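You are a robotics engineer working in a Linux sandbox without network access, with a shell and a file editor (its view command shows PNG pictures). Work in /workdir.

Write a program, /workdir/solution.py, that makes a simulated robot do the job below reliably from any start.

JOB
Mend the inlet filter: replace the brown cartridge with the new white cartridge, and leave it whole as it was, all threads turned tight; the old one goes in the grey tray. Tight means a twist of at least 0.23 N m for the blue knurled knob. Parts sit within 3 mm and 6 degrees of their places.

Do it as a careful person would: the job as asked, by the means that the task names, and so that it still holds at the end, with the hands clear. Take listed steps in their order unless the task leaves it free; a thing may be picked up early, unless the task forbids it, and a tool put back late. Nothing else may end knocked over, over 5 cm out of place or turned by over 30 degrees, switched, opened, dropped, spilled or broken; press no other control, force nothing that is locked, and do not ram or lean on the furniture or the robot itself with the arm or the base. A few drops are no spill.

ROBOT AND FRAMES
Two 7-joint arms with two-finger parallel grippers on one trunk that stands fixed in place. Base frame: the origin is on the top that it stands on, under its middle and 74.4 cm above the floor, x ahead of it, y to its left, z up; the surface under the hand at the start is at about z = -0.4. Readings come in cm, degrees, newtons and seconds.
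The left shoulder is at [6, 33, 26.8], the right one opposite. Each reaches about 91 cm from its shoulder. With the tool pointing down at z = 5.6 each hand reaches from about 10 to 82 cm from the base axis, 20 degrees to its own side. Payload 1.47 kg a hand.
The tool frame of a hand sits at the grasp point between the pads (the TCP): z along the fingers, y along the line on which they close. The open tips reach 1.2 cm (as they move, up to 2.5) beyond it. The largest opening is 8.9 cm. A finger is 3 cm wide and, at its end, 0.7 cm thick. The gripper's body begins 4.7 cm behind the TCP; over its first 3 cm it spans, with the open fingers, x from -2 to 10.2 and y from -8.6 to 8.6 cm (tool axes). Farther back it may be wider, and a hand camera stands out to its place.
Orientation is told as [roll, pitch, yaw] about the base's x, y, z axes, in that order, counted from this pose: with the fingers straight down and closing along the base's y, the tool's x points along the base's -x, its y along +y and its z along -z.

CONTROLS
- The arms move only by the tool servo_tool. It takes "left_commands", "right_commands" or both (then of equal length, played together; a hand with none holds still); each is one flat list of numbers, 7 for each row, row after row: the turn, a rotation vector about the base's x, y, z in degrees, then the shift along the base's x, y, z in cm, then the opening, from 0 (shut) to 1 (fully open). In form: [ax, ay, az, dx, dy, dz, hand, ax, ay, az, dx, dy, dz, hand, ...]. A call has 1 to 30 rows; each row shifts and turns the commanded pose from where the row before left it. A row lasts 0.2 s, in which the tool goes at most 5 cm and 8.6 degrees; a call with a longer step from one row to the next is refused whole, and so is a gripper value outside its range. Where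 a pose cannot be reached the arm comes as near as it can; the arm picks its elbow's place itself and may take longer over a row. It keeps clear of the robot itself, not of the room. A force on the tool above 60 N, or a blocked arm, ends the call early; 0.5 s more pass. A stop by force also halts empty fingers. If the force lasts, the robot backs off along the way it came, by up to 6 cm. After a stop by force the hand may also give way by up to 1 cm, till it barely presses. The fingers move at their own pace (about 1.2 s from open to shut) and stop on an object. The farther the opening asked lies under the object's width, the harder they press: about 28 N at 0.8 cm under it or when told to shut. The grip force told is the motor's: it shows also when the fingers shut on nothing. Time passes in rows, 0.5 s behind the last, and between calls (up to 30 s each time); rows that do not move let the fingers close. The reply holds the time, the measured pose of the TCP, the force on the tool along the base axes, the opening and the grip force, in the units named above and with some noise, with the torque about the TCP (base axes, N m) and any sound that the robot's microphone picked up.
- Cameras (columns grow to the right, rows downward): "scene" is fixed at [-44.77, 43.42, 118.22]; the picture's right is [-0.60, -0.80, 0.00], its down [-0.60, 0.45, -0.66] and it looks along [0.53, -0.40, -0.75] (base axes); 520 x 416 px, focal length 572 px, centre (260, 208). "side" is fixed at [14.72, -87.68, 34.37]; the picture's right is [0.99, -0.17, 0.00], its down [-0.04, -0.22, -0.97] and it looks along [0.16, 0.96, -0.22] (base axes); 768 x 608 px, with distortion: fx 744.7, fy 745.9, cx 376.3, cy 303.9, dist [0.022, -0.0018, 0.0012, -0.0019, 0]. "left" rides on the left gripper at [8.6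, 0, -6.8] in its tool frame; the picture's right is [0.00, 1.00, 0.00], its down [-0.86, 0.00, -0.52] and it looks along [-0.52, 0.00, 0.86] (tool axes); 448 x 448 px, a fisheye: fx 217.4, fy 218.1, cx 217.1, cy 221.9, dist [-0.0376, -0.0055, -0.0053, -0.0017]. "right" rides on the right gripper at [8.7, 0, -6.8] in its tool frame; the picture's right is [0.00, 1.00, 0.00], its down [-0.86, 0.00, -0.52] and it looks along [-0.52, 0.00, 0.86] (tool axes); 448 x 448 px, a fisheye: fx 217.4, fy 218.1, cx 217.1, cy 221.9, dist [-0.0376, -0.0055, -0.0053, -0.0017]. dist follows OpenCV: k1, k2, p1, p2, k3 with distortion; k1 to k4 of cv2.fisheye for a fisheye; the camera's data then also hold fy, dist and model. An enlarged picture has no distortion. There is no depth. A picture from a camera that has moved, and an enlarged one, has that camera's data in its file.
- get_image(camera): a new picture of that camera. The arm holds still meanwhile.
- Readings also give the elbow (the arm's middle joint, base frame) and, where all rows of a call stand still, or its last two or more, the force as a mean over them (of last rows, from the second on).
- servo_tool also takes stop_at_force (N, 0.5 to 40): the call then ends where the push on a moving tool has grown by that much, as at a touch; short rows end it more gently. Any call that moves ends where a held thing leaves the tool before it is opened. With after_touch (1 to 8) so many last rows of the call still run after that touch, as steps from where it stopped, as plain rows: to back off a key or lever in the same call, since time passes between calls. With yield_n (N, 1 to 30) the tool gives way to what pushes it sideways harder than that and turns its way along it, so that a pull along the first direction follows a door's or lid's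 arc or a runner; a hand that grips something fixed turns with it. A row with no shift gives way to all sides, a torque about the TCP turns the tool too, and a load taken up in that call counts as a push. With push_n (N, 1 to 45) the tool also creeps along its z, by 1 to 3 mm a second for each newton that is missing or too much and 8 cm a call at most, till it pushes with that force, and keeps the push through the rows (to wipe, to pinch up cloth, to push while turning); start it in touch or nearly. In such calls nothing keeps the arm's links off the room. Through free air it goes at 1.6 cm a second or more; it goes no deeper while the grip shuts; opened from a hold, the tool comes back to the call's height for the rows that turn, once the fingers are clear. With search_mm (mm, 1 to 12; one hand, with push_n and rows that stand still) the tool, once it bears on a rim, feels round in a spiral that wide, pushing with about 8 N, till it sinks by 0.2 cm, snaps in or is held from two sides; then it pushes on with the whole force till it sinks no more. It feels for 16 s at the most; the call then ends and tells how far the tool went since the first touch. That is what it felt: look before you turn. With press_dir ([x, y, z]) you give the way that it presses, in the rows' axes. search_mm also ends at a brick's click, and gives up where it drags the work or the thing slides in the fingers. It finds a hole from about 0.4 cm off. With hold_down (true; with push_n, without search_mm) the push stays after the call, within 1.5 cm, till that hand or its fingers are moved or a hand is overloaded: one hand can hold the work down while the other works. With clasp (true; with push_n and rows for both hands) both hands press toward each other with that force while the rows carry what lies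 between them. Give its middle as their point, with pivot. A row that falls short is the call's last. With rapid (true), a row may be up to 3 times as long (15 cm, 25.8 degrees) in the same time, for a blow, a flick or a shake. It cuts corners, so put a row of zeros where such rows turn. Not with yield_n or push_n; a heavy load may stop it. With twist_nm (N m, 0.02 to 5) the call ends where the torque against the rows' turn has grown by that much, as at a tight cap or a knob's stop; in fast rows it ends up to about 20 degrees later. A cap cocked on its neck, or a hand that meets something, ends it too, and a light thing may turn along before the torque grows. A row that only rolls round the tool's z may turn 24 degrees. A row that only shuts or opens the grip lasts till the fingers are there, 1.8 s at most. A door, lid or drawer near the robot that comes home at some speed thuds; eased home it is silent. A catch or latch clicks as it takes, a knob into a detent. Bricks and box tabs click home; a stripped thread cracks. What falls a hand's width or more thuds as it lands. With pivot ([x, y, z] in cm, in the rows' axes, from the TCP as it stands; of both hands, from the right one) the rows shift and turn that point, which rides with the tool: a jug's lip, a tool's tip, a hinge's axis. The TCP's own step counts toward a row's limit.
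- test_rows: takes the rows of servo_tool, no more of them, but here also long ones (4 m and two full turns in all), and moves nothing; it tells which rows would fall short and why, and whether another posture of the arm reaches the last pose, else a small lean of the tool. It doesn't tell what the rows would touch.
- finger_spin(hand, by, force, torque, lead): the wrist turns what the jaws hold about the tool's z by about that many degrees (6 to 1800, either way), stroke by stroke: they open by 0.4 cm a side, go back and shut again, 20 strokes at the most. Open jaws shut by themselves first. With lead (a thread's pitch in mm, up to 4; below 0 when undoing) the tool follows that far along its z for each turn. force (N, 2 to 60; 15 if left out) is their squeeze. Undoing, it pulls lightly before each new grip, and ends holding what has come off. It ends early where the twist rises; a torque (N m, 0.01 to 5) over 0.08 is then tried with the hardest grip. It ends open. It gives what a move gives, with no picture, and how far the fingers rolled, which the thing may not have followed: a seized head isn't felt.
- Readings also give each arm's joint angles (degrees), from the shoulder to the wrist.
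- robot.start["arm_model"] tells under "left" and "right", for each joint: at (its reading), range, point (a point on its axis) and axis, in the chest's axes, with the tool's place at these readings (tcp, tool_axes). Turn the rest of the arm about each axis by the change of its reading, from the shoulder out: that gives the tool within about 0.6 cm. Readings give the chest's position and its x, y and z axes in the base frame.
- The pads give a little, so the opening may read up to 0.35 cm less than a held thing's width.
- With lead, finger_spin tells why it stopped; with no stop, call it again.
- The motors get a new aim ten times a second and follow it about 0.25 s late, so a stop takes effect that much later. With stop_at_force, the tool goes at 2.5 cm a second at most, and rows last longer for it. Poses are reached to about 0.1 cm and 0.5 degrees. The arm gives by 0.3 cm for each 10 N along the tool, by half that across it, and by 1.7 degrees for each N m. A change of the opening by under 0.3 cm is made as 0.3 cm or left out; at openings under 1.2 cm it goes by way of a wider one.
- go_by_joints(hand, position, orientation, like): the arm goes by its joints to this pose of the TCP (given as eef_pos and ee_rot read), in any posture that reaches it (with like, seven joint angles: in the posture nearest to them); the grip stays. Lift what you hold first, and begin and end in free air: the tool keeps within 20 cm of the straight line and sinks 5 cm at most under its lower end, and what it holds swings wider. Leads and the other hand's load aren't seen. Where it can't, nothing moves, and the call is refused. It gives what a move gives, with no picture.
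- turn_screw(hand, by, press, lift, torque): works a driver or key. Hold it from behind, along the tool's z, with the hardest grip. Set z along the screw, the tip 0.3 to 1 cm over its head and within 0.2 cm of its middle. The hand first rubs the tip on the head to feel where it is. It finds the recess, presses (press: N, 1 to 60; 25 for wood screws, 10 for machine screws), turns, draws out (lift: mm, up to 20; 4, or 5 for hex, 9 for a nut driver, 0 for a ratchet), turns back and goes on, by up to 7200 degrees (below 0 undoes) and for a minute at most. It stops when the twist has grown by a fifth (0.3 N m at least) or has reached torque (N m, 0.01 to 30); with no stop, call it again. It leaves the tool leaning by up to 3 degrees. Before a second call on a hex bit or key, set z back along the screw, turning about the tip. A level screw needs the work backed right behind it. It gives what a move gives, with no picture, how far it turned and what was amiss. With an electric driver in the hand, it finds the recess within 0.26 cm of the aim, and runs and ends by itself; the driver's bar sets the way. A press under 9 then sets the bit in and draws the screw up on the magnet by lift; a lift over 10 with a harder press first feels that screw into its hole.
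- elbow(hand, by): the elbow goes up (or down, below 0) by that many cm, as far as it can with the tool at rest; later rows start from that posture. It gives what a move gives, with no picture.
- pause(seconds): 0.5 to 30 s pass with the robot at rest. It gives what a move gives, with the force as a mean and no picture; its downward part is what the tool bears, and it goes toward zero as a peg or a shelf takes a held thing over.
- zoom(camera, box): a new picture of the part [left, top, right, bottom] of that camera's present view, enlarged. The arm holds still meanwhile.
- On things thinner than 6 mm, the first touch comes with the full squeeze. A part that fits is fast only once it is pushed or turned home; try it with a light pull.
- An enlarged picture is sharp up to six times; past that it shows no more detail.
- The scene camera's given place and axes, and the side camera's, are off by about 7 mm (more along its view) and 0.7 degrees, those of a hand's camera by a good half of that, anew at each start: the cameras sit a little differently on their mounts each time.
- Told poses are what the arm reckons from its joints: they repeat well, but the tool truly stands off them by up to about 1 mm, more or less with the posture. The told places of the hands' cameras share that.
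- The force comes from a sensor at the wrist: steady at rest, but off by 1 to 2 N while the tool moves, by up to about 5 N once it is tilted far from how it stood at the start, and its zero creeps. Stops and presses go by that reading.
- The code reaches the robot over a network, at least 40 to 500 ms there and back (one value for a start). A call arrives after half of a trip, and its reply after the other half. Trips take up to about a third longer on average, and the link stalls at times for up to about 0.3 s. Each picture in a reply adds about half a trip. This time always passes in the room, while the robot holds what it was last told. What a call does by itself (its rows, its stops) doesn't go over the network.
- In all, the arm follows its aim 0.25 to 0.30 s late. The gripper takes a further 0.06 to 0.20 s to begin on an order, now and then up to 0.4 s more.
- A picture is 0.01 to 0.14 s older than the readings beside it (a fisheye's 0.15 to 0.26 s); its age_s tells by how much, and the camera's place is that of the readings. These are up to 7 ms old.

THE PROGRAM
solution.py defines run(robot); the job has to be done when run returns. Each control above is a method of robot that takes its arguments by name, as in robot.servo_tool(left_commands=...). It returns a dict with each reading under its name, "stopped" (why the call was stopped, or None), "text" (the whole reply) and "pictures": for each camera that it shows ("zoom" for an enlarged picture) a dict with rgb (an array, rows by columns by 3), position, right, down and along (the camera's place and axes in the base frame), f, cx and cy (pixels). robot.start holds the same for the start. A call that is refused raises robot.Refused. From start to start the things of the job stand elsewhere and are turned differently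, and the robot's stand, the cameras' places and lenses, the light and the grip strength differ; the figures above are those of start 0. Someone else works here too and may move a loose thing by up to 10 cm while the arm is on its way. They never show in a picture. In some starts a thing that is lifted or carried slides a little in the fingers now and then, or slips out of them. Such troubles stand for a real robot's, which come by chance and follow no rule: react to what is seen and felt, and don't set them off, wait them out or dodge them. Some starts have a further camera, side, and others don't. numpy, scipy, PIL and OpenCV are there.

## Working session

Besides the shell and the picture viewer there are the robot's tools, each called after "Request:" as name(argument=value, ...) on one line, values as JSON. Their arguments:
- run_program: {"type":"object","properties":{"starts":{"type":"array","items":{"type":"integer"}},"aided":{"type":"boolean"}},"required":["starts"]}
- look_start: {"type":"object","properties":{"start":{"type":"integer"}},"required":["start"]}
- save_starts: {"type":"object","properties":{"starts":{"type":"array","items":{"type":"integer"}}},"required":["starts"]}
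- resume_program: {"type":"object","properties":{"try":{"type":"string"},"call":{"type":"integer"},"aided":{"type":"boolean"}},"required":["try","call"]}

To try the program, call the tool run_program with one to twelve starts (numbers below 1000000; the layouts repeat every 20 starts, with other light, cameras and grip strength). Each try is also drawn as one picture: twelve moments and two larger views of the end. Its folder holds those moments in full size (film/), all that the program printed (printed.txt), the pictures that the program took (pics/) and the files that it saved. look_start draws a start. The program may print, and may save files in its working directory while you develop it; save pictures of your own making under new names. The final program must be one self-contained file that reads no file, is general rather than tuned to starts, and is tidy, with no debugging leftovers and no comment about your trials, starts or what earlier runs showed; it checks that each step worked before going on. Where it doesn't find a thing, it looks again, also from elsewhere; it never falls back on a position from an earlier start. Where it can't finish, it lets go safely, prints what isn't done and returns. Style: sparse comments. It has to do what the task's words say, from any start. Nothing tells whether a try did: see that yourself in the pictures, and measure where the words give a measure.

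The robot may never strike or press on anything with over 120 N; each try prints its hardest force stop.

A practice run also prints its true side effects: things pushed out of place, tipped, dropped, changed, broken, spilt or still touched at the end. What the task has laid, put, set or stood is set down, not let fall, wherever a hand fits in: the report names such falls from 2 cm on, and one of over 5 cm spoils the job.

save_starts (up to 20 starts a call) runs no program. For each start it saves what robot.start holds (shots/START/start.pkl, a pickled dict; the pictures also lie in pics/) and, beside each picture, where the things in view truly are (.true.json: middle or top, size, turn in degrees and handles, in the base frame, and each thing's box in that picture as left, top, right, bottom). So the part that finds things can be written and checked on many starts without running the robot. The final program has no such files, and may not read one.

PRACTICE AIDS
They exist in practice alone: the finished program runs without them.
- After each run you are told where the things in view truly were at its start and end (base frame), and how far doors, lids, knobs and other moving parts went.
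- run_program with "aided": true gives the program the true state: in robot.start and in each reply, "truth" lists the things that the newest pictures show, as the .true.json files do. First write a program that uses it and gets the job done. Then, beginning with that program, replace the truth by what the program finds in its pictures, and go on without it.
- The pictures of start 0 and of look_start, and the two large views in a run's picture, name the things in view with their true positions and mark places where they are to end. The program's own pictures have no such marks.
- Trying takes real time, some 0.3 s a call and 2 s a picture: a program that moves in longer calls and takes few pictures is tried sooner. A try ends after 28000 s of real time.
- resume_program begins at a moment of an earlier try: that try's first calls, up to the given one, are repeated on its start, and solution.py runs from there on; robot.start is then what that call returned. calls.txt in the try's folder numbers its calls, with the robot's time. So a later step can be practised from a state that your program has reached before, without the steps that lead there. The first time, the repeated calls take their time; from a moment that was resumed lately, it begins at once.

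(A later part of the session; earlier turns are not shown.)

```bash
cd /workdir && cat src/a_head.py src/b_view.py
```

```text
"""Replaces the cartridge of the inlet filter, guided by the hand cameras and by touch. Units: cm, degrees, N."""
from contextlib import suppress
from dataclasses import dataclass, replace
from itertools import product

import cv2
import numpy as np
from scipy import ndimage
from scipy.optimize import least_squares
from scipy.spatial.transform import Rotation

UP = np.array([0.0, 0.0, 1.0])
TOOL_DOWN = np.diag([-1.0, 1.0, -1.0])
FULL_OPEN = 8.9
HOUSING = np.s_[395:430, 150:290]  # the white gripper body in its own camera's picture
WRIST = 24.0  # its distance behind the TCP
TIP = 2.4  # reach of the half-shut fingertips beyond the TCP

ROD_TOP = 13.1  # heights count from the table
TRAY_RIM = 3.0
TRAY_FLOOR = 0.4
TRAY_HALF = np.array([7.5, 6.0])
CARRY = 5.0  # least height of a carried part
CRUISE = 11.0  # and of an empty hand on its way

CELLS = np.stack(np.meshgrid(np.arange(-10.0, 71), np.arange(-55.0, 66), 0, indexing="ij"), -1)[:, :, 0]
LEVELS = np.arange(29.0)
MIDDLE = np.array([28.0, 2.0, 0.0])  # of the space before the robot
SHOULDER = np.array([6.0, 33.0, 0.0])
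OFF_ROBOT = np.min([np.hypot(CELLS[..., 0] - x, CELLS[..., 1] - y) - size
                    for x, y, size in ((0, 0, 5), (6, 33, 9), (6, -33, 9))], 0)
SURVEY = (((46, 8, 37), 150), ((34, 28, 37), 60), ((36, -12, 37), 45), ((27, 0, 35), 0))
STROKE = (10.0, 190.0)  # the yaws between which the knob is turned
STROKE_LEAD = 0.075  # its travel in one stroke
KNOB_SHUT, KNOB_OPEN = 2.5, 4.8
TORQUE = 0.23  # N m
MOUNT_SPREAD = (0.25, 0.25, 0.6, 0.4, 0.4, 0.4)


@dataclass(frozen=True)
class Part:
    name: str
    radius: float
    height: float
    seat: float  # height of its foot in the whole filter
    depth: float  # how far below its top the fingertips take it
    hue: str
    contrast: float  # least step in that hue against the table
    mark: tuple  # (radius, height) of the circles that bound its piece of that hue
    reversible: bool = True

    @property
    def mark_height(self):
        return (self.mark[0][1] + self.mark[-1][1]) / 2


KNOB = Part("knob", 1.8, 1.8, 12.1, 1.5, "blue", 0.7, ((1.78, 0.0), (1.78, 1.45), (1.5, 1.8)), False)
BOWL = Part("bowl", 2.85, 9.3, 2.8, 2.4, "blue", 0.7, ((2.85, 8.9), (2.85, 9.15), (2.7, 9.3)), False)
ORANGE = Part("orange ring", 2.1, 1.7, 9.5, 1.5, "orange", 0.4, ((2.1, 0.0), (2.1, 1.66)))
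BLACK = Part("black ring", 2.1, 2.4, 7.1, 2.1, "black", 0.6, ((2.1, 0.02), (2.1, 2.36)))
OLD = Part("brown cartridge", 2.1, 3.6, 3.5, 0.9, "blue", 0.3, ((2.1, 3.33), (2.07, 3.6)))
NEW = Part("white cartridge", 2.1, 3.6, 3.5, 0.9, "blue", 0.7, ((2.1, 3.33), (2.07, 3.6)))
WALL = replace(BOWL, mark=((2.7, 0.0), (2.7, 8.9)))


class Fault(Exception):
    """A step did not work."""


class Blocked(Fault):
    """The hand cannot get to where it should."""


def turn(vector):
    return Rotation.from_rotvec(vector, degrees=True).as_matrix()


def turn_between(start, end):
    return Rotation.from_matrix(end @ start.T).as_rotvec(degrees=True)


def attitude(yaw, lean=0.0):
    """Tool axes for a yaw; a positive lean lowers the hand camera."""
    return turn([0, 0, yaw]) @ turn([0, -lean, 0]) @ TOOL_DOWN


def length(vectors):
    return np.linalg.norm(vectors, axis=-1)


def unit(vectors):
    return vectors / np.maximum(length(vectors), 1e-9)[..., None]


def flat(vectors):
    return vectors * np.array([1.0, 1.0, 0.0])


def heading_of(vector):
    return np.degrees(np.arctan2(vector[1], vector[0]))


def righting(axis):
    """The lean that sets a part with this axis in the tool's frame down flat, and the quarter turns it then lacks."""
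    turns, lean = divmod(np.degrees(np.arctan2(-axis[0], -axis[2])) + 67, 90)
    return (lean - 67) * (abs(lean - 67) > 3), abs(turns)


class View:
    """A picture with its camera; mount corrects the told pose (shift and turn in the camera's axes)."""

    def __init__(self, picture, mount):
        self.picture = picture
        self.f = picture["f"]
        light = np.log(cv2.GaussianBlur(picture["rgb"].astype(np.float32), (0, 0), 0.6) + 10)
        red, green, blue = np.moveaxis(light, 2, 0)
        self.light = light
        self.hues = {"blue": blue - red, "orange": 1.5 * red - 1.2 * green - 0.3 * blue, "black": -light.max(2)}
        self.remount(mount)

    def remount(self, mount):
        told = np.array([self.picture[name] for name in ("right", "down", "along")], float).T
        self.mount = mount
        self.place = self.picture["position"] + told @ mount[:3]
        self.axes = told @ turn(mount[3:])

    def project(self, points):
        picture = self.picture
        local = (points - self.place) @ self.axes
        if picture.get("model") == "fisheye":
            radius = np.maximum(length(local[..., :2]), 1e-9)
            angle = np.minimum(np.arctan2(radius, local[..., 2]), 1.3)
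            scale = angle * np.polyval([*picture["dist"][::-1], 1.0], angle ** 2) / radius
        else:
            scale = 1 / np.maximum(local[..., 2], 0.1)
        focal = [self.f, picture.get("fy", self.f)]
        return local[..., :2] * scale[..., None] * focal + [picture["cx"], picture["cy"]]

    def toward(self, point, height):
        """Where the line of sight to a point has a height."""
        return point + (point - self.place) * (height - point[2]) / (point[2] - self.place[2])


def sample(image, pixels, outside=np.nan):
    return ndimage.map_coordinates(image, [pixels[..., 1], pixels[..., 0]], order=1, cval=outside)


@dataclass
class Pose:
    centre: np.ndarray
    axis: np.ndarray
    match: float = 0.0  # share of the outline that the pictures bear out

    @property
    def tilt(self):
        return np.degrees(np.arccos(np.clip(self.axis[2], -1, 1)))

    @property
    def lies(self):
        return 10 < self.tilt < 170


def frame(axis):
    across = unit(np.cross(axis, [0.6, 0.48, 0.64]))
    return np.array([across, np.cross(axis, across), axis]).T


def outline(view, part, centre, axes, count=80):
    """Points on the silhouette of a part's mark in its own frame, their pixels and outward normals."""
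    angle = np.linspace(0, 2 * np.pi, 90, endpoint=False)
    cloud = np.vstack([np.c_[r * np.cos(angle), r * np.sin(angle), np.full(90, z - part.height / 2)]
                       for r, z in part.mark])
    if part.reversible and axes[:, 2] @ (view.place - centre) < 0:
        cloud = -cloud
    pixels = view.project(centre + cloud @ axes.T)
    hull = cv2.convexHull(pixels.astype(np.float32), returnPoints=False)[:, 0]
    hull = np.append(hull, hull[0])
    arc = np.r_[0, np.cumsum(length(np.diff(pixels[hull], axis=0)))]
    stations = np.linspace(0, arc[-1], count, endpoint=False)
    points = np.stack([np.interp(stations, arc, column) for column in cloud[hull].T], 1)
    pixels = view.project(centre + points @ axes.T)
    along = unit(np.roll(pixels, -1, 0) - np.roll(pixels, 1, 0))
    return points, pixels, along[:, ::-1] * [1, -1]


def edges(view, part, centre, axes, reach):
    """Pairs the outline with the places near it where the part's hue falls off."""
    points, pixels, normals = outline(view, part, centre, axes)
    scale = view.f / length(centre + axes @ points.mean(0) - view.place)
    gap, tolerance = max(1.2, 0.05 * scale), max(1.0, 0.06 * scale)
    steps = np.linspace(-1, 1, 61)
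    lines = pixels[:, None] + normals[:, None] * steps[:, None] * max(reach * scale, 2 * tolerance)
    hue = view.hues[part.hue]
    fall = np.nan_to_num(sample(hue, lines - gap * normals[:, None]) - sample(hue, lines + gap * normals[:, None]))
    best = np.arange(len(points)), np.argmax(fall * (1 - 0.4 * steps ** 2), 1)
    clear = fall[best] > 0.3 * part.contrast
    return points[clear], lines[best][clear], normals[clear] / tolerance


def fit(views, part, guess, shift=(3, 3, 0), tilt=(0, 0, 0), mount=(0,) * 6, reach=0.8):
    """Lays a part's outline on the pictures; shift, tilt and mount tell how unsure each figure is."""
    spread = np.r_[shift, tilt, mount].astype(float)
    free = np.diag(spread)[:, spread > 0]
    first_axes, first_mount = frame(guess.axis), views[0].mount

    def posed(values):
        change = free @ values
        if any(mount):
            for view in views:
                view.remount(first_mount + change[6:])
        return guess.centre + change[:3], turn(change[3:6]) @ first_axes

    def misses(values, pairs):
        centre, axes = posed(values)
        return np.concatenate([((view.project(centre + points @ axes.T) - found) * normals).sum(1)
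                               for view, (points, found, normals) in zip(views, pairs)])

    def costs(values, pairs, width):
        miss = misses(values, pairs) / width
        return np.r_[np.sign(miss) * np.sqrt(np.log1p(miss ** 2)), values]

    values = np.zeros(free.shape[1])
    for span, width in ((reach, 3.0), (reach / 2, 1.5), (reach / 4, 0.7), (0, 0.5)):
        pairs = [edges(view, part, *posed(values), span) for view in views]
        values = least_squares(costs, values, args=(pairs, width), max_nfev=12).x
    centre, axes = posed(values)
    return Pose(centre, axes[:, 2], np.sum(np.abs(misses(values, pairs)) < 1) / (80 * len(views)))


def best_of(finds):
    return max(finds, key=lambda find: find.match, default=Pose(np.zeros(3), UP))


def standing(part, place, foot):
    return Pose(flat(place) + UP * (foot + part.height / 2), UP)


def rest_height(part, axis):
    return part.radius * length(flat(axis)) + part.height / 2 * abs(axis[2])


def mark_of(part, pose):
    return pose.centre + pose.axis * (part.mark_height - part.height / 2)


def any_pose(views, part, place, table):
    """Finds a part that the first view shows in the direction of a place, however it lies."""
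    guesses = []
    for axis in unit(np.array([index for index in np.ndindex(3, 3, 3) if index != (1, 1, 1)]) - 1.0):
        offset = axis * (part.mark_height - part.height / 2) * (0.5 if part.reversible else 1)
        guesses.append(Pose(views[0].toward(place, table + rest_height(part, axis) + offset[2]) - offset, axis))
    rough = best_of(fit(views, part, guess, (2, 2, 0.7), (25, 25, 25), reach=1.8) for guess in guesses)
    return right_way_round(views, part, fit(views, part, rough, (1, 1, 1), (10, 10, 10)), table)


def right_way_round(views, part, pose, table):
    """An outline fits either way round; the knob's hole and the bowl's greyish wall tell which is true."""
    flipped = Pose(pose.centre if part.reversible else 2 * mark_of(part, pose) - pose.centre, -pose.axis, pose.match)
    if part.reversible:
        return pose if pose.axis[2] > 0 else flipped
    if part is KNOB:
        view = max(views, key=lambda view: abs(unit(view.place - pose.centre) @ pose.axis))
        facing, averted = (pose, flipped) if (view.place - pose.centre) @ pose.axis > 0 else (flipped, pose)
        across, along = np.mgrid[-0.9:0.9:37j, -0.9:0.9:37j]
        face = np.stack([across, along, np.full_like(along, part.height / 2)], -1) @ frame(facing.axis).T
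        patch = sample(view.hues["black"], view.project(pose.centre + face))
        return averted if ndimage.gaussian_laplace(patch, 2.5)[4:-4, 4:-4].std() > 0.008 else facing
    if abs(pose.axis[2]) > 0.7:
        return min(pose, flipped, key=lambda option: abs(option.centre[2] - table - part.height / 2))

    def wall_share(option):
        shares = []
        for view in views:
            _, pixels, normals = outline(view, WALL, option.centre, frame(option.axis))
            gap = normals * 0.4 * view.f / length(option.centre - view.place)
            shares.append(sample(view.hues["blue"], pixels - gap) - sample(view.hues["blue"], pixels + gap) > 0.05)
        return np.mean(shares)

    return max(pose, flipped, key=wall_share)
```

```bash
cd /workdir && cat src/c_table.py src/d_arm.py
```

```text
def tints(view):
    return cv2.blur(view.light[..., ::2] - view.light[..., 1:2], (3, 3))


def palette_of(view):
    """The tint of white, from the hand's housing, and how the table's differs from it."""
    tint = tints(view)
    white = np.median(tint[HOUSING], (0, 1))
    pixels = view.project(CELLS[length(CELLS - MIDDLE) < 40])
    seen = np.stack([sample(layer, pixels) for layer in np.moveaxis(tint - white, 2, 0)], 1)
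    return white, np.median(seen[seen[:, 0] - seen[:, 1] > 0.12], 0)


def patch_sizes(mask):
    patches, _ = ndimage.label(mask)
    return np.bincount(patches.ravel())[patches]


class Overview(View):
    """A whole picture of a hand camera, with the bare table marked in it."""

    def __init__(self, picture, mount, palette):
        super().__init__(picture, mount)
        white, wood = palette
        tint, full = tints(self) - white, length(wood)
        along, aside = tint @ wood / full, tint @ [wood[1], -wood[0]] / full
        bare = (along > 0.5 * full) & (along < 1.5 * full + 0.08) & (np.abs(aside) < 0.04 + 0.3 * along)
        self.plain = {name: np.median(hue[bare]) for name, hue in self.hues.items()}
        self.plain["blue"] = white[1] - white[0]
        bare = ndimage.binary_opening(bare & (self.hues["black"] < self.plain["black"] + 0.9), np.ones((3, 3)))
        bare &= patch_sizes(bare) > 600
        self.bare, self.islands = bare.astype(float), ~bare & (patch_sizes(~bare) < 3500)

    def plan(self, image, height):
        """An image laid out on the cells at a height; NaN where the picture shows the hand or nothing."""
        pixels = self.project(CELLS + UP * height)
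        across, down = np.moveaxis((pixels - [self.picture["cx"], self.picture["cy"]]) / self.f, -1, 0)
        shown = (np.hypot(across, down) < 0.97) & ((down < 0.08) | (np.abs(across) > 0.65) & (down < 0.35))
        return np.where(shown, sample(image, pixels), np.nan)

    def blank(self, image, part, pose):
        cv2.fillConvexPoly(image, cv2.convexHull(self.project(body(part, pose, 0.3)).astype(np.int32)), np.nan)


def carve(views, table):
    """An upper bound of the height on each cell: wherever bare table shows through, there is air."""
    heights = np.full(CELLS.shape[:2], LEVELS[-1])
    for view in views:
        for level in LEVELS:
            heights[(view.plan(view.bare, table + level) > 0.5) & (heights > level)] = level
    return ndimage.grey_closing(heights, 3)


def merged(layers, unseen):
    return np.ma.masked_invalid(layers).mean(0).filled(unseen)


def contrast(layer, inside, around):
    return cv2.filter2D(layer, -1, inside / inside.sum() - around / around.sum())


def likely_places(views, part, height, allowed, others):
    """Where patches of a part's hue and about its size lie, if they are at that height; best first."""
    layers = []
    for view in views:
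        alike = np.clip(2 * (cv2.blur(view.hues[part.hue], (3, 3)) - view.plain[part.hue]) / part.contrast - 1, 0, 1)
        alike = np.maximum(alike, 0.4 * view.islands)
        for other, pose in others:
            view.blank(alike, other, pose)
        layers.append(view.plan(alike, height))
    distance = np.hypot(*np.mgrid[-6:7, -6:7])
    score = contrast(merged(layers, 0), distance < part.radius, np.abs(distance - part.radius - 1.8) < 0.8)
    peaks = (score == ndimage.maximum_filter(score, 5)) & (score > 0.05) & allowed
    return (CELLS[peaks] + UP * height)[np.argsort(-score[peaks])][:2 + 2 * len(views)]


@dataclass
class Tray:
    centre: np.ndarray
    yaw: float
    match: float = 0.0

    def outside(self, points):
        """How far points lie outside the rim; below 0 within it."""
        return np.max(np.abs((points - self.centre) @ turn([0, 0, self.yaw]))[..., :2] - TRAY_HALF, -1)


def find_tray(views, table, allowed):
    covered = merged([1 - view.plan(view.bare, table + TRAY_RIM / 2) for view in views], 0.5)
    offsets = np.moveaxis(np.mgrid[-13:14, -13:14, :1], 0, -1)[:, :, 0]
    found = []
    for yaw in range(0, 180, 6):
        outside = Tray(np.zeros(3), yaw).outside(offsets)
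        score = contrast(covered, np.abs(outside + 1.2) < 1.2, np.abs(outside - 1.6) < 1) * allowed
        found.append(Tray(CELLS.reshape(-1, 3)[score.argmax()] + UP * table, yaw, score.max()))
    return best_of(found)


def body(part, pose, margin=0.0):
    """Points all over a part."""
    angle, radius, z = np.meshgrid(np.linspace(0, 2 * np.pi, 16, endpoint=False), [0.5, 1], np.linspace(-1, 1, 10))
    points = np.stack([radius * np.cos(angle), radius * np.sin(angle), z], -1).reshape(-1, 3)
    return pose.centre + points * (np.array([part.radius, part.radius, part.height / 2]) + margin) @ frame(pose.axis).T


def hand_shape(opening):
    """Points on the fingers, the housing, the camera and the wrist, in the tool's frame."""
    fingers = [(x, opening / 2 + out, z) for x in (-1.5, 0, 1.5)
               for out, z in ((0, TIP), (0.8, TIP), (1.3, 0), (2.2, -2), (4, -3.5), (4.2, -6))]
    housing = [(x, y, -4.7) for x in (-2, 0, 2, 4.5, 7, 10.2) for y in (0, 2.5)]
    wrist = [(x, y, z) for x, y in ((-4, 0), (-3.5, 4), (0, 7.5), (3.5, 4), (4, 0)) for z in (-8, -12, -16, -20)]
    joint = [(x, y, z) for x, y in ((-6.5, 0), (-3, 6), (3, 6), (6.5, 0)) for z in (-25, -31)]
    half = np.array(fingers + housing + wrist + joint + list(product((-5.8, 11.5), [2], (-8, -11.5))))
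    return np.vstack([half, half * [1, -1, 1]])


class Room:
    """Tells how far points are from all that stands on the table."""

    def __init__(self, heights, table):
        self.corner = CELLS[0, 0] + UP * table
        self.field = ndimage.distance_transform_edt(np.arange(45) >= heights[..., None]) - 0.5

    def gap(self, points):
        index = np.moveaxis(points - self.corner, -1, 0)
        return ndimage.map_coordinates(self.field, index, order=1, mode="nearest").min(-1)


class Arm:
    """Keeps track of one hand's commanded pose: place, unwrapped yaw, lean and opening."""

    def __init__(self, robot, side):
        self.robot, self.side = robot, side
        self.sign = 1 if side == "left" else -1
        self.reply = robot.start
        self.mount = np.zeros(6)
        self.palette = palette_of(View(robot.start["pictures"][side], self.mount))
        self.yaw = self.lean = 0.0
        self.opening = FULL_OPEN
        self.adopt()

    def reading(self, name):
        return np.array(self.reply[f"{self.side}_{name}"], float)

    @property
    def place(self):
        return self.reading("eef_pos")

    @property
    def axes(self):
        return Rotation.from_euler("xyz", self.reading("ee_rot"), degrees=True).as_matrix() @ TOOL_DOWN

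    @property
    def twisted(self):
        joints = self.reading("joint angles")
        return abs(self.lean) < 5 and (joints[5] < 0 or abs(joints[2]) > 75)

    def adopt(self):
        """Takes the measured pose as the commanded one."""
        self.aim, self.aim_axes = self.place, self.axes
        yaw = heading_of(self.aim_axes[:, 1]) - 90
        self.yaw += (yaw - self.yaw + 180) % 360 - 180
        self.lean = np.degrees(np.arcsin(-self.aim_axes[2, 0]))

    def unwound(self, place, yaw):
        """The same yaw, counted so that the wrist stays within its range at that place."""
        bearing = heading_of(place - SHOULDER * [1, self.sign, 0])
        return bearing + self.sign * (self.sign * (yaw - bearing) % 360)

    def take_posture(self, place, yaw, joints):
        """Goes by the joints; place and yaw are mirrored for the right arm."""
        self.reply = self.robot.go_by_joints(hand=self.side, position=[place[0], self.sign * place[1], place[2]],
                                             orientation=[0, 0, self.sign * yaw], like=joints)
        self.yaw = self.sign * yaw
        self.adopt()

    def rows(self, poses):
        rows, place, axes = [], self.aim, self.aim_axes
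        for goal, yaw, lean, opening in poses:
            goal_axes = attitude(yaw, lean)
            rows += [*turn_between(axes, goal_axes), *(goal - place), min(opening / FULL_OPEN, 1.0)]
            place, axes = goal, goal_axes
        return {f"{self.side}_commands": [float(v) for v in rows]}

    def play(self, poses, **options):
        """Goes through the poses; tells whether a touch or twist that was asked for ended it."""
        for first in range(0, len(poses), 30):
            batch, start = poses[first:first + 30], self.aim
            self.reply = self.robot.servo_tool(**self.rows(batch), **options)
            why = self.reply["stopped"] or ""
            goal, yaw, lean, self.opening = batch[-1]
            if not why and "out of reach" not in self.reply["text"]:
                self.aim, self.aim_axes, self.yaw, self.lean = goal, attitude(yaw, lean), yaw, lean
                continue
            if "row's line" in why and abs(yaw - self.yaw) + abs(lean - self.lean) < 1.5:
                way = unit(goal - start)
                self.aim = start + way * ((self.place - start) @ way)
                return True
            self.yaw = (self.yaw + yaw) / 2
            self.adopt()
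            if "left the tool" in why:
                raise Fault("the part left the fingers")
            if "row's line" in why or "torque grew" in why:
                return True
            raise Fault(why or "a pose was out of reach")
        return False

    def line(self, place=None, yaw=None, lean=None, opening=None, step=4.0, start=None):
        start = start or (self.aim, self.yaw, self.lean, self.opening)
        end = [old if new is None else new for old, new in zip(start, (place, yaw, lean, opening))]
        shift = np.asarray(end[0], float) - start[0]
        swing = np.hypot(end[1] - start[1], end[2] - start[2])
        pure_roll = length(shift[:2]) < 0.05 and abs(shift[2]) < 0.2 and start[2] == end[2] == 0
        count = int(max(1, np.ceil(length(shift) / step), np.ceil(swing / (15 if pure_roll else 7))))
        return [(start[0] + shift * t, start[1] + (end[1] - start[1]) * t, start[2] + (end[2] - start[2]) * t, end[3])
                for t in np.arange(1, count + 1) / count]

    def move(self, place=None, yaw=None, lean=None, opening=None, step=3.0):
        poses = self.line(place, yaw, lean, opening, step)
        self.play(poses + poses[-1:])

    def steer(self, place, yaw, lean=0.0, step=1.5):
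        """A move that also makes up for what the arm is off by now."""
        self.adopt()
        self.move(place, yaw, lean, step=step)

    def feel(self, place, force, step=0.25):
        return self.play(self.line(place, step=step), stop_at_force=force)

    def wiggle(self):
        """Feels round for the way in, under a light push."""
        self.reply = self.robot.servo_tool(**self.rows(self.line() * 2), push_n=8, search_mm=3)
        self.adopt()

    def twist(self, yaw):
        self.play(self.line(yaw=yaw))
        return self.reading("torque")[2]

    def fingers(self, opening):
        self.play([(self.aim, self.yaw, self.lean, opening)] * 3)

    def reaches(self, poses):
        stride = -(-len(poses) // 29)
        return "every row" in self.robot.test_rows(**self.rows(poses[::stride] + poses[-1:]))["text"]

    def grips(self, part):
        return abs(self.reading("width") - 2 * part.radius) < 0.45 and self.reading("finger_force") > 5

    def look(self):
        return Overview(self.robot.get_image(camera=self.side)["pictures"][self.side], self.mount, self.palette)

    def close_up(self, centre, radius):
        """An enlarged picture of the ball round a point."""
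        start = self.robot.start
        view = View(start["pictures"][self.side], self.mount)
        then = Rotation.from_euler("xyz", start[f"{self.side}_ee_rot"], degrees=True).as_matrix() @ TOOL_DOWN
        point = start[f"{self.side}_eef_pos"] + then @ self.axes.T @ (centre - self.place)
        half = np.clip(view.f * radius / length(point - view.place), 25, 130)
        middle = np.clip(view.project(point), half, np.array(view.light.shape[1::-1]) - half)
        box = [int(v) for v in (*(middle - half), *(middle + half))]
        return View(self.robot.zoom(camera=self.side, box=box)["pictures"]["zoom"], self.mount)
```

```bash
cd /workdir && cat src/e_bench.py
```

```text
class Bench:
    """What is known of the table and the things on it."""

    def __init__(self, views, table):
        self.views, self.table = views, table
        self.fixed = carve(views, table)
        self.shunned = 1.0 * (length(CELLS - SHOULDER) < 23)  # for parking: here the elbow is at its end
        near = (OFF_ROBOT > 1) & (length(CELLS - MIDDLE) < 45)
        self.poses = {}
        for part, foot in ((BOWL, table + BOWL.seat), (NEW, table)):
            places = likely_places(views, part, foot + part.mark_height, near, self.poses.items())
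            self.poses[part] = best_of(fit(views, part, standing(part, place, foot), (2, 2, 1), reach=1.2)
                                       for place in places)
            note('survey', part.name, np.array([fit(views, part, standing(part, place, foot), (2, 2, 1), reach=1.2).match for place in places])) #dev
            if self.poses[part].match < 0.25:
                raise Fault(f"the {part.name} was not found")
        self.rod = flat(self.poses[BOWL].centre)
        self.tray = find_tray(views, table, near & (length(CELLS - self.rod) > 8))
        if self.tray.match < 0.65:
            raise Fault("the tray was not found")
        for zone, top in ((length(CELLS - self.rod) < 8, 3), (length((CELLS - self.rod) / [6, 14, 1]) < 1, 3),
                          (length(flat(CELLS - self.poses[NEW].centre)) < 4, 0),
                          (self.tray.outside(CELLS) < 2.5, 0), (OFF_ROBOT < 3, 1)):
            self.fixed[zone] = np.minimum(self.fixed[zone], top)

    def seated(self, part):
        return standing(part, self.rod, self.table + part.seat)

    def settled(self, part, pose):
        """A part that is seen about in its seat has no room to be anywhere else."""
        seated = self.seated(part)
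        return Pose(seated.centre, UP, pose.match) if length(pose.centre - seated.centre) < 0.55 else pose

    def resting(self, part, pose):
        """A part that is seen about flat on the table, on an end or on its side, is so."""
        axis = unit(pose.axis * UP if abs(pose.axis[2]) > 0.7 else flat(pose.axis))
        centre = flat(pose.centre) + UP * (self.table + rest_height(part, axis))
        close = axis @ pose.axis > 0.985 and length(centre - pose.centre) < (1.0 if part is BOWL else 0.45)
        return Pose(centre, axis, pose.match) if close else pose

    def on_rod(self, pose):
        return length(flat(pose.centre - self.rod)) < 1.2

    def heights(self, without):
        heights = np.maximum(self.fixed, TRAY_RIM * (np.abs(self.tray.outside(CELLS) + 0.1) < 0.6))
        heights[length(CELLS - self.rod) < 0.9] = ROD_TOP
        for part, pose in self.others(without):
            points = body(part, pose) - CELLS[0, 0]
            index = np.clip(points[:, :2].round().astype(int), 0, np.array(heights.shape) - 1)
            np.maximum.at(heights, tuple(index.T), points[:, 2] - self.table)
        return heights

    def room(self, without):
        return Room(self.heights(without), self.table)

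    def free_spots(self, part, near, elbow_room, in_tray=False):
        """Places with room for a part and the hand; best first."""
        heights = self.heights(part)
        wants = [(ndimage.distance_transform_edt(heights == 0), 8.5 if part is BOWL else 6.5),
                 (ndimage.distance_transform_edt(heights < 5), elbow_room)]
        if not in_tray:
            wants += [(OFF_ROBOT, 12), (CELLS[..., 0], 15)]
        lack = sum(np.maximum(1 - have / want, 0) ** 2 for have, want in wants)
        cost = length(flat(CELLS - near)) + 200 * lack + 25 * self.shunned
        cost[(self.tray.outside(CELLS) < 0) != in_tray] = np.inf
        spots = []
        for _ in range(3):
            spots.append(CELLS.reshape(-1, 3)[cost.argmin()] + UP * self.table)
            cost[length(flat(CELLS - spots[-1])) < 5] = np.inf
        return spots

    def others(self, part):
        return [(other, pose) for other, pose in self.poses.items() if other is not part]

    def places_of(self, part, view):
        allowed = ndimage.minimum_filter(self.fixed, 3) < 4
        places = likely_places([view], part, self.table + part.radius, allowed, self.others(part))
        return [view.toward(place, self.table + part.mark_height) for place in places]

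    def is_free_for(self, part, pose):
        return self.on_rod(pose) or all(length(pose.centre - known.centre) > 1.6 for _, known in self.others(part))

    def review(self, view, held):
        """Follows the tray and the standing parts, should they have been moved."""
        tray = find_tray([view], self.table, ndimage.maximum_filter(self.fixed, 7) == 0)
        if tray.match > 0.75:
            if length(flat(tray.centre - self.tray.centre)) > 1.5: note('REVIEW tray', self.tray.centre, tray.centre, tray.match, SPY.truth.get('grey tray', {}).get('centre')) #dev
            self.tray = tray
        for part, pose in self.others(held):
            if self.on_rod(pose) or pose.tilt > 10 or fit([view], part, pose, (0.3, 0.3, 0), reach=0.5).match > 0.5:
                continue
            found = best_of(fit([view], part, standing(part, place, self.table), reach=1.2)
                            for place in self.places_of(part, view) if length(flat(place - pose.centre)) < 13)
            if found.match > 0.8 and self.is_free_for(part, found):
                note('REVIEW', part.name, pose.centre, found.centre, found.match, truth_of(part)) #dev
                self.poses[part] = found
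```

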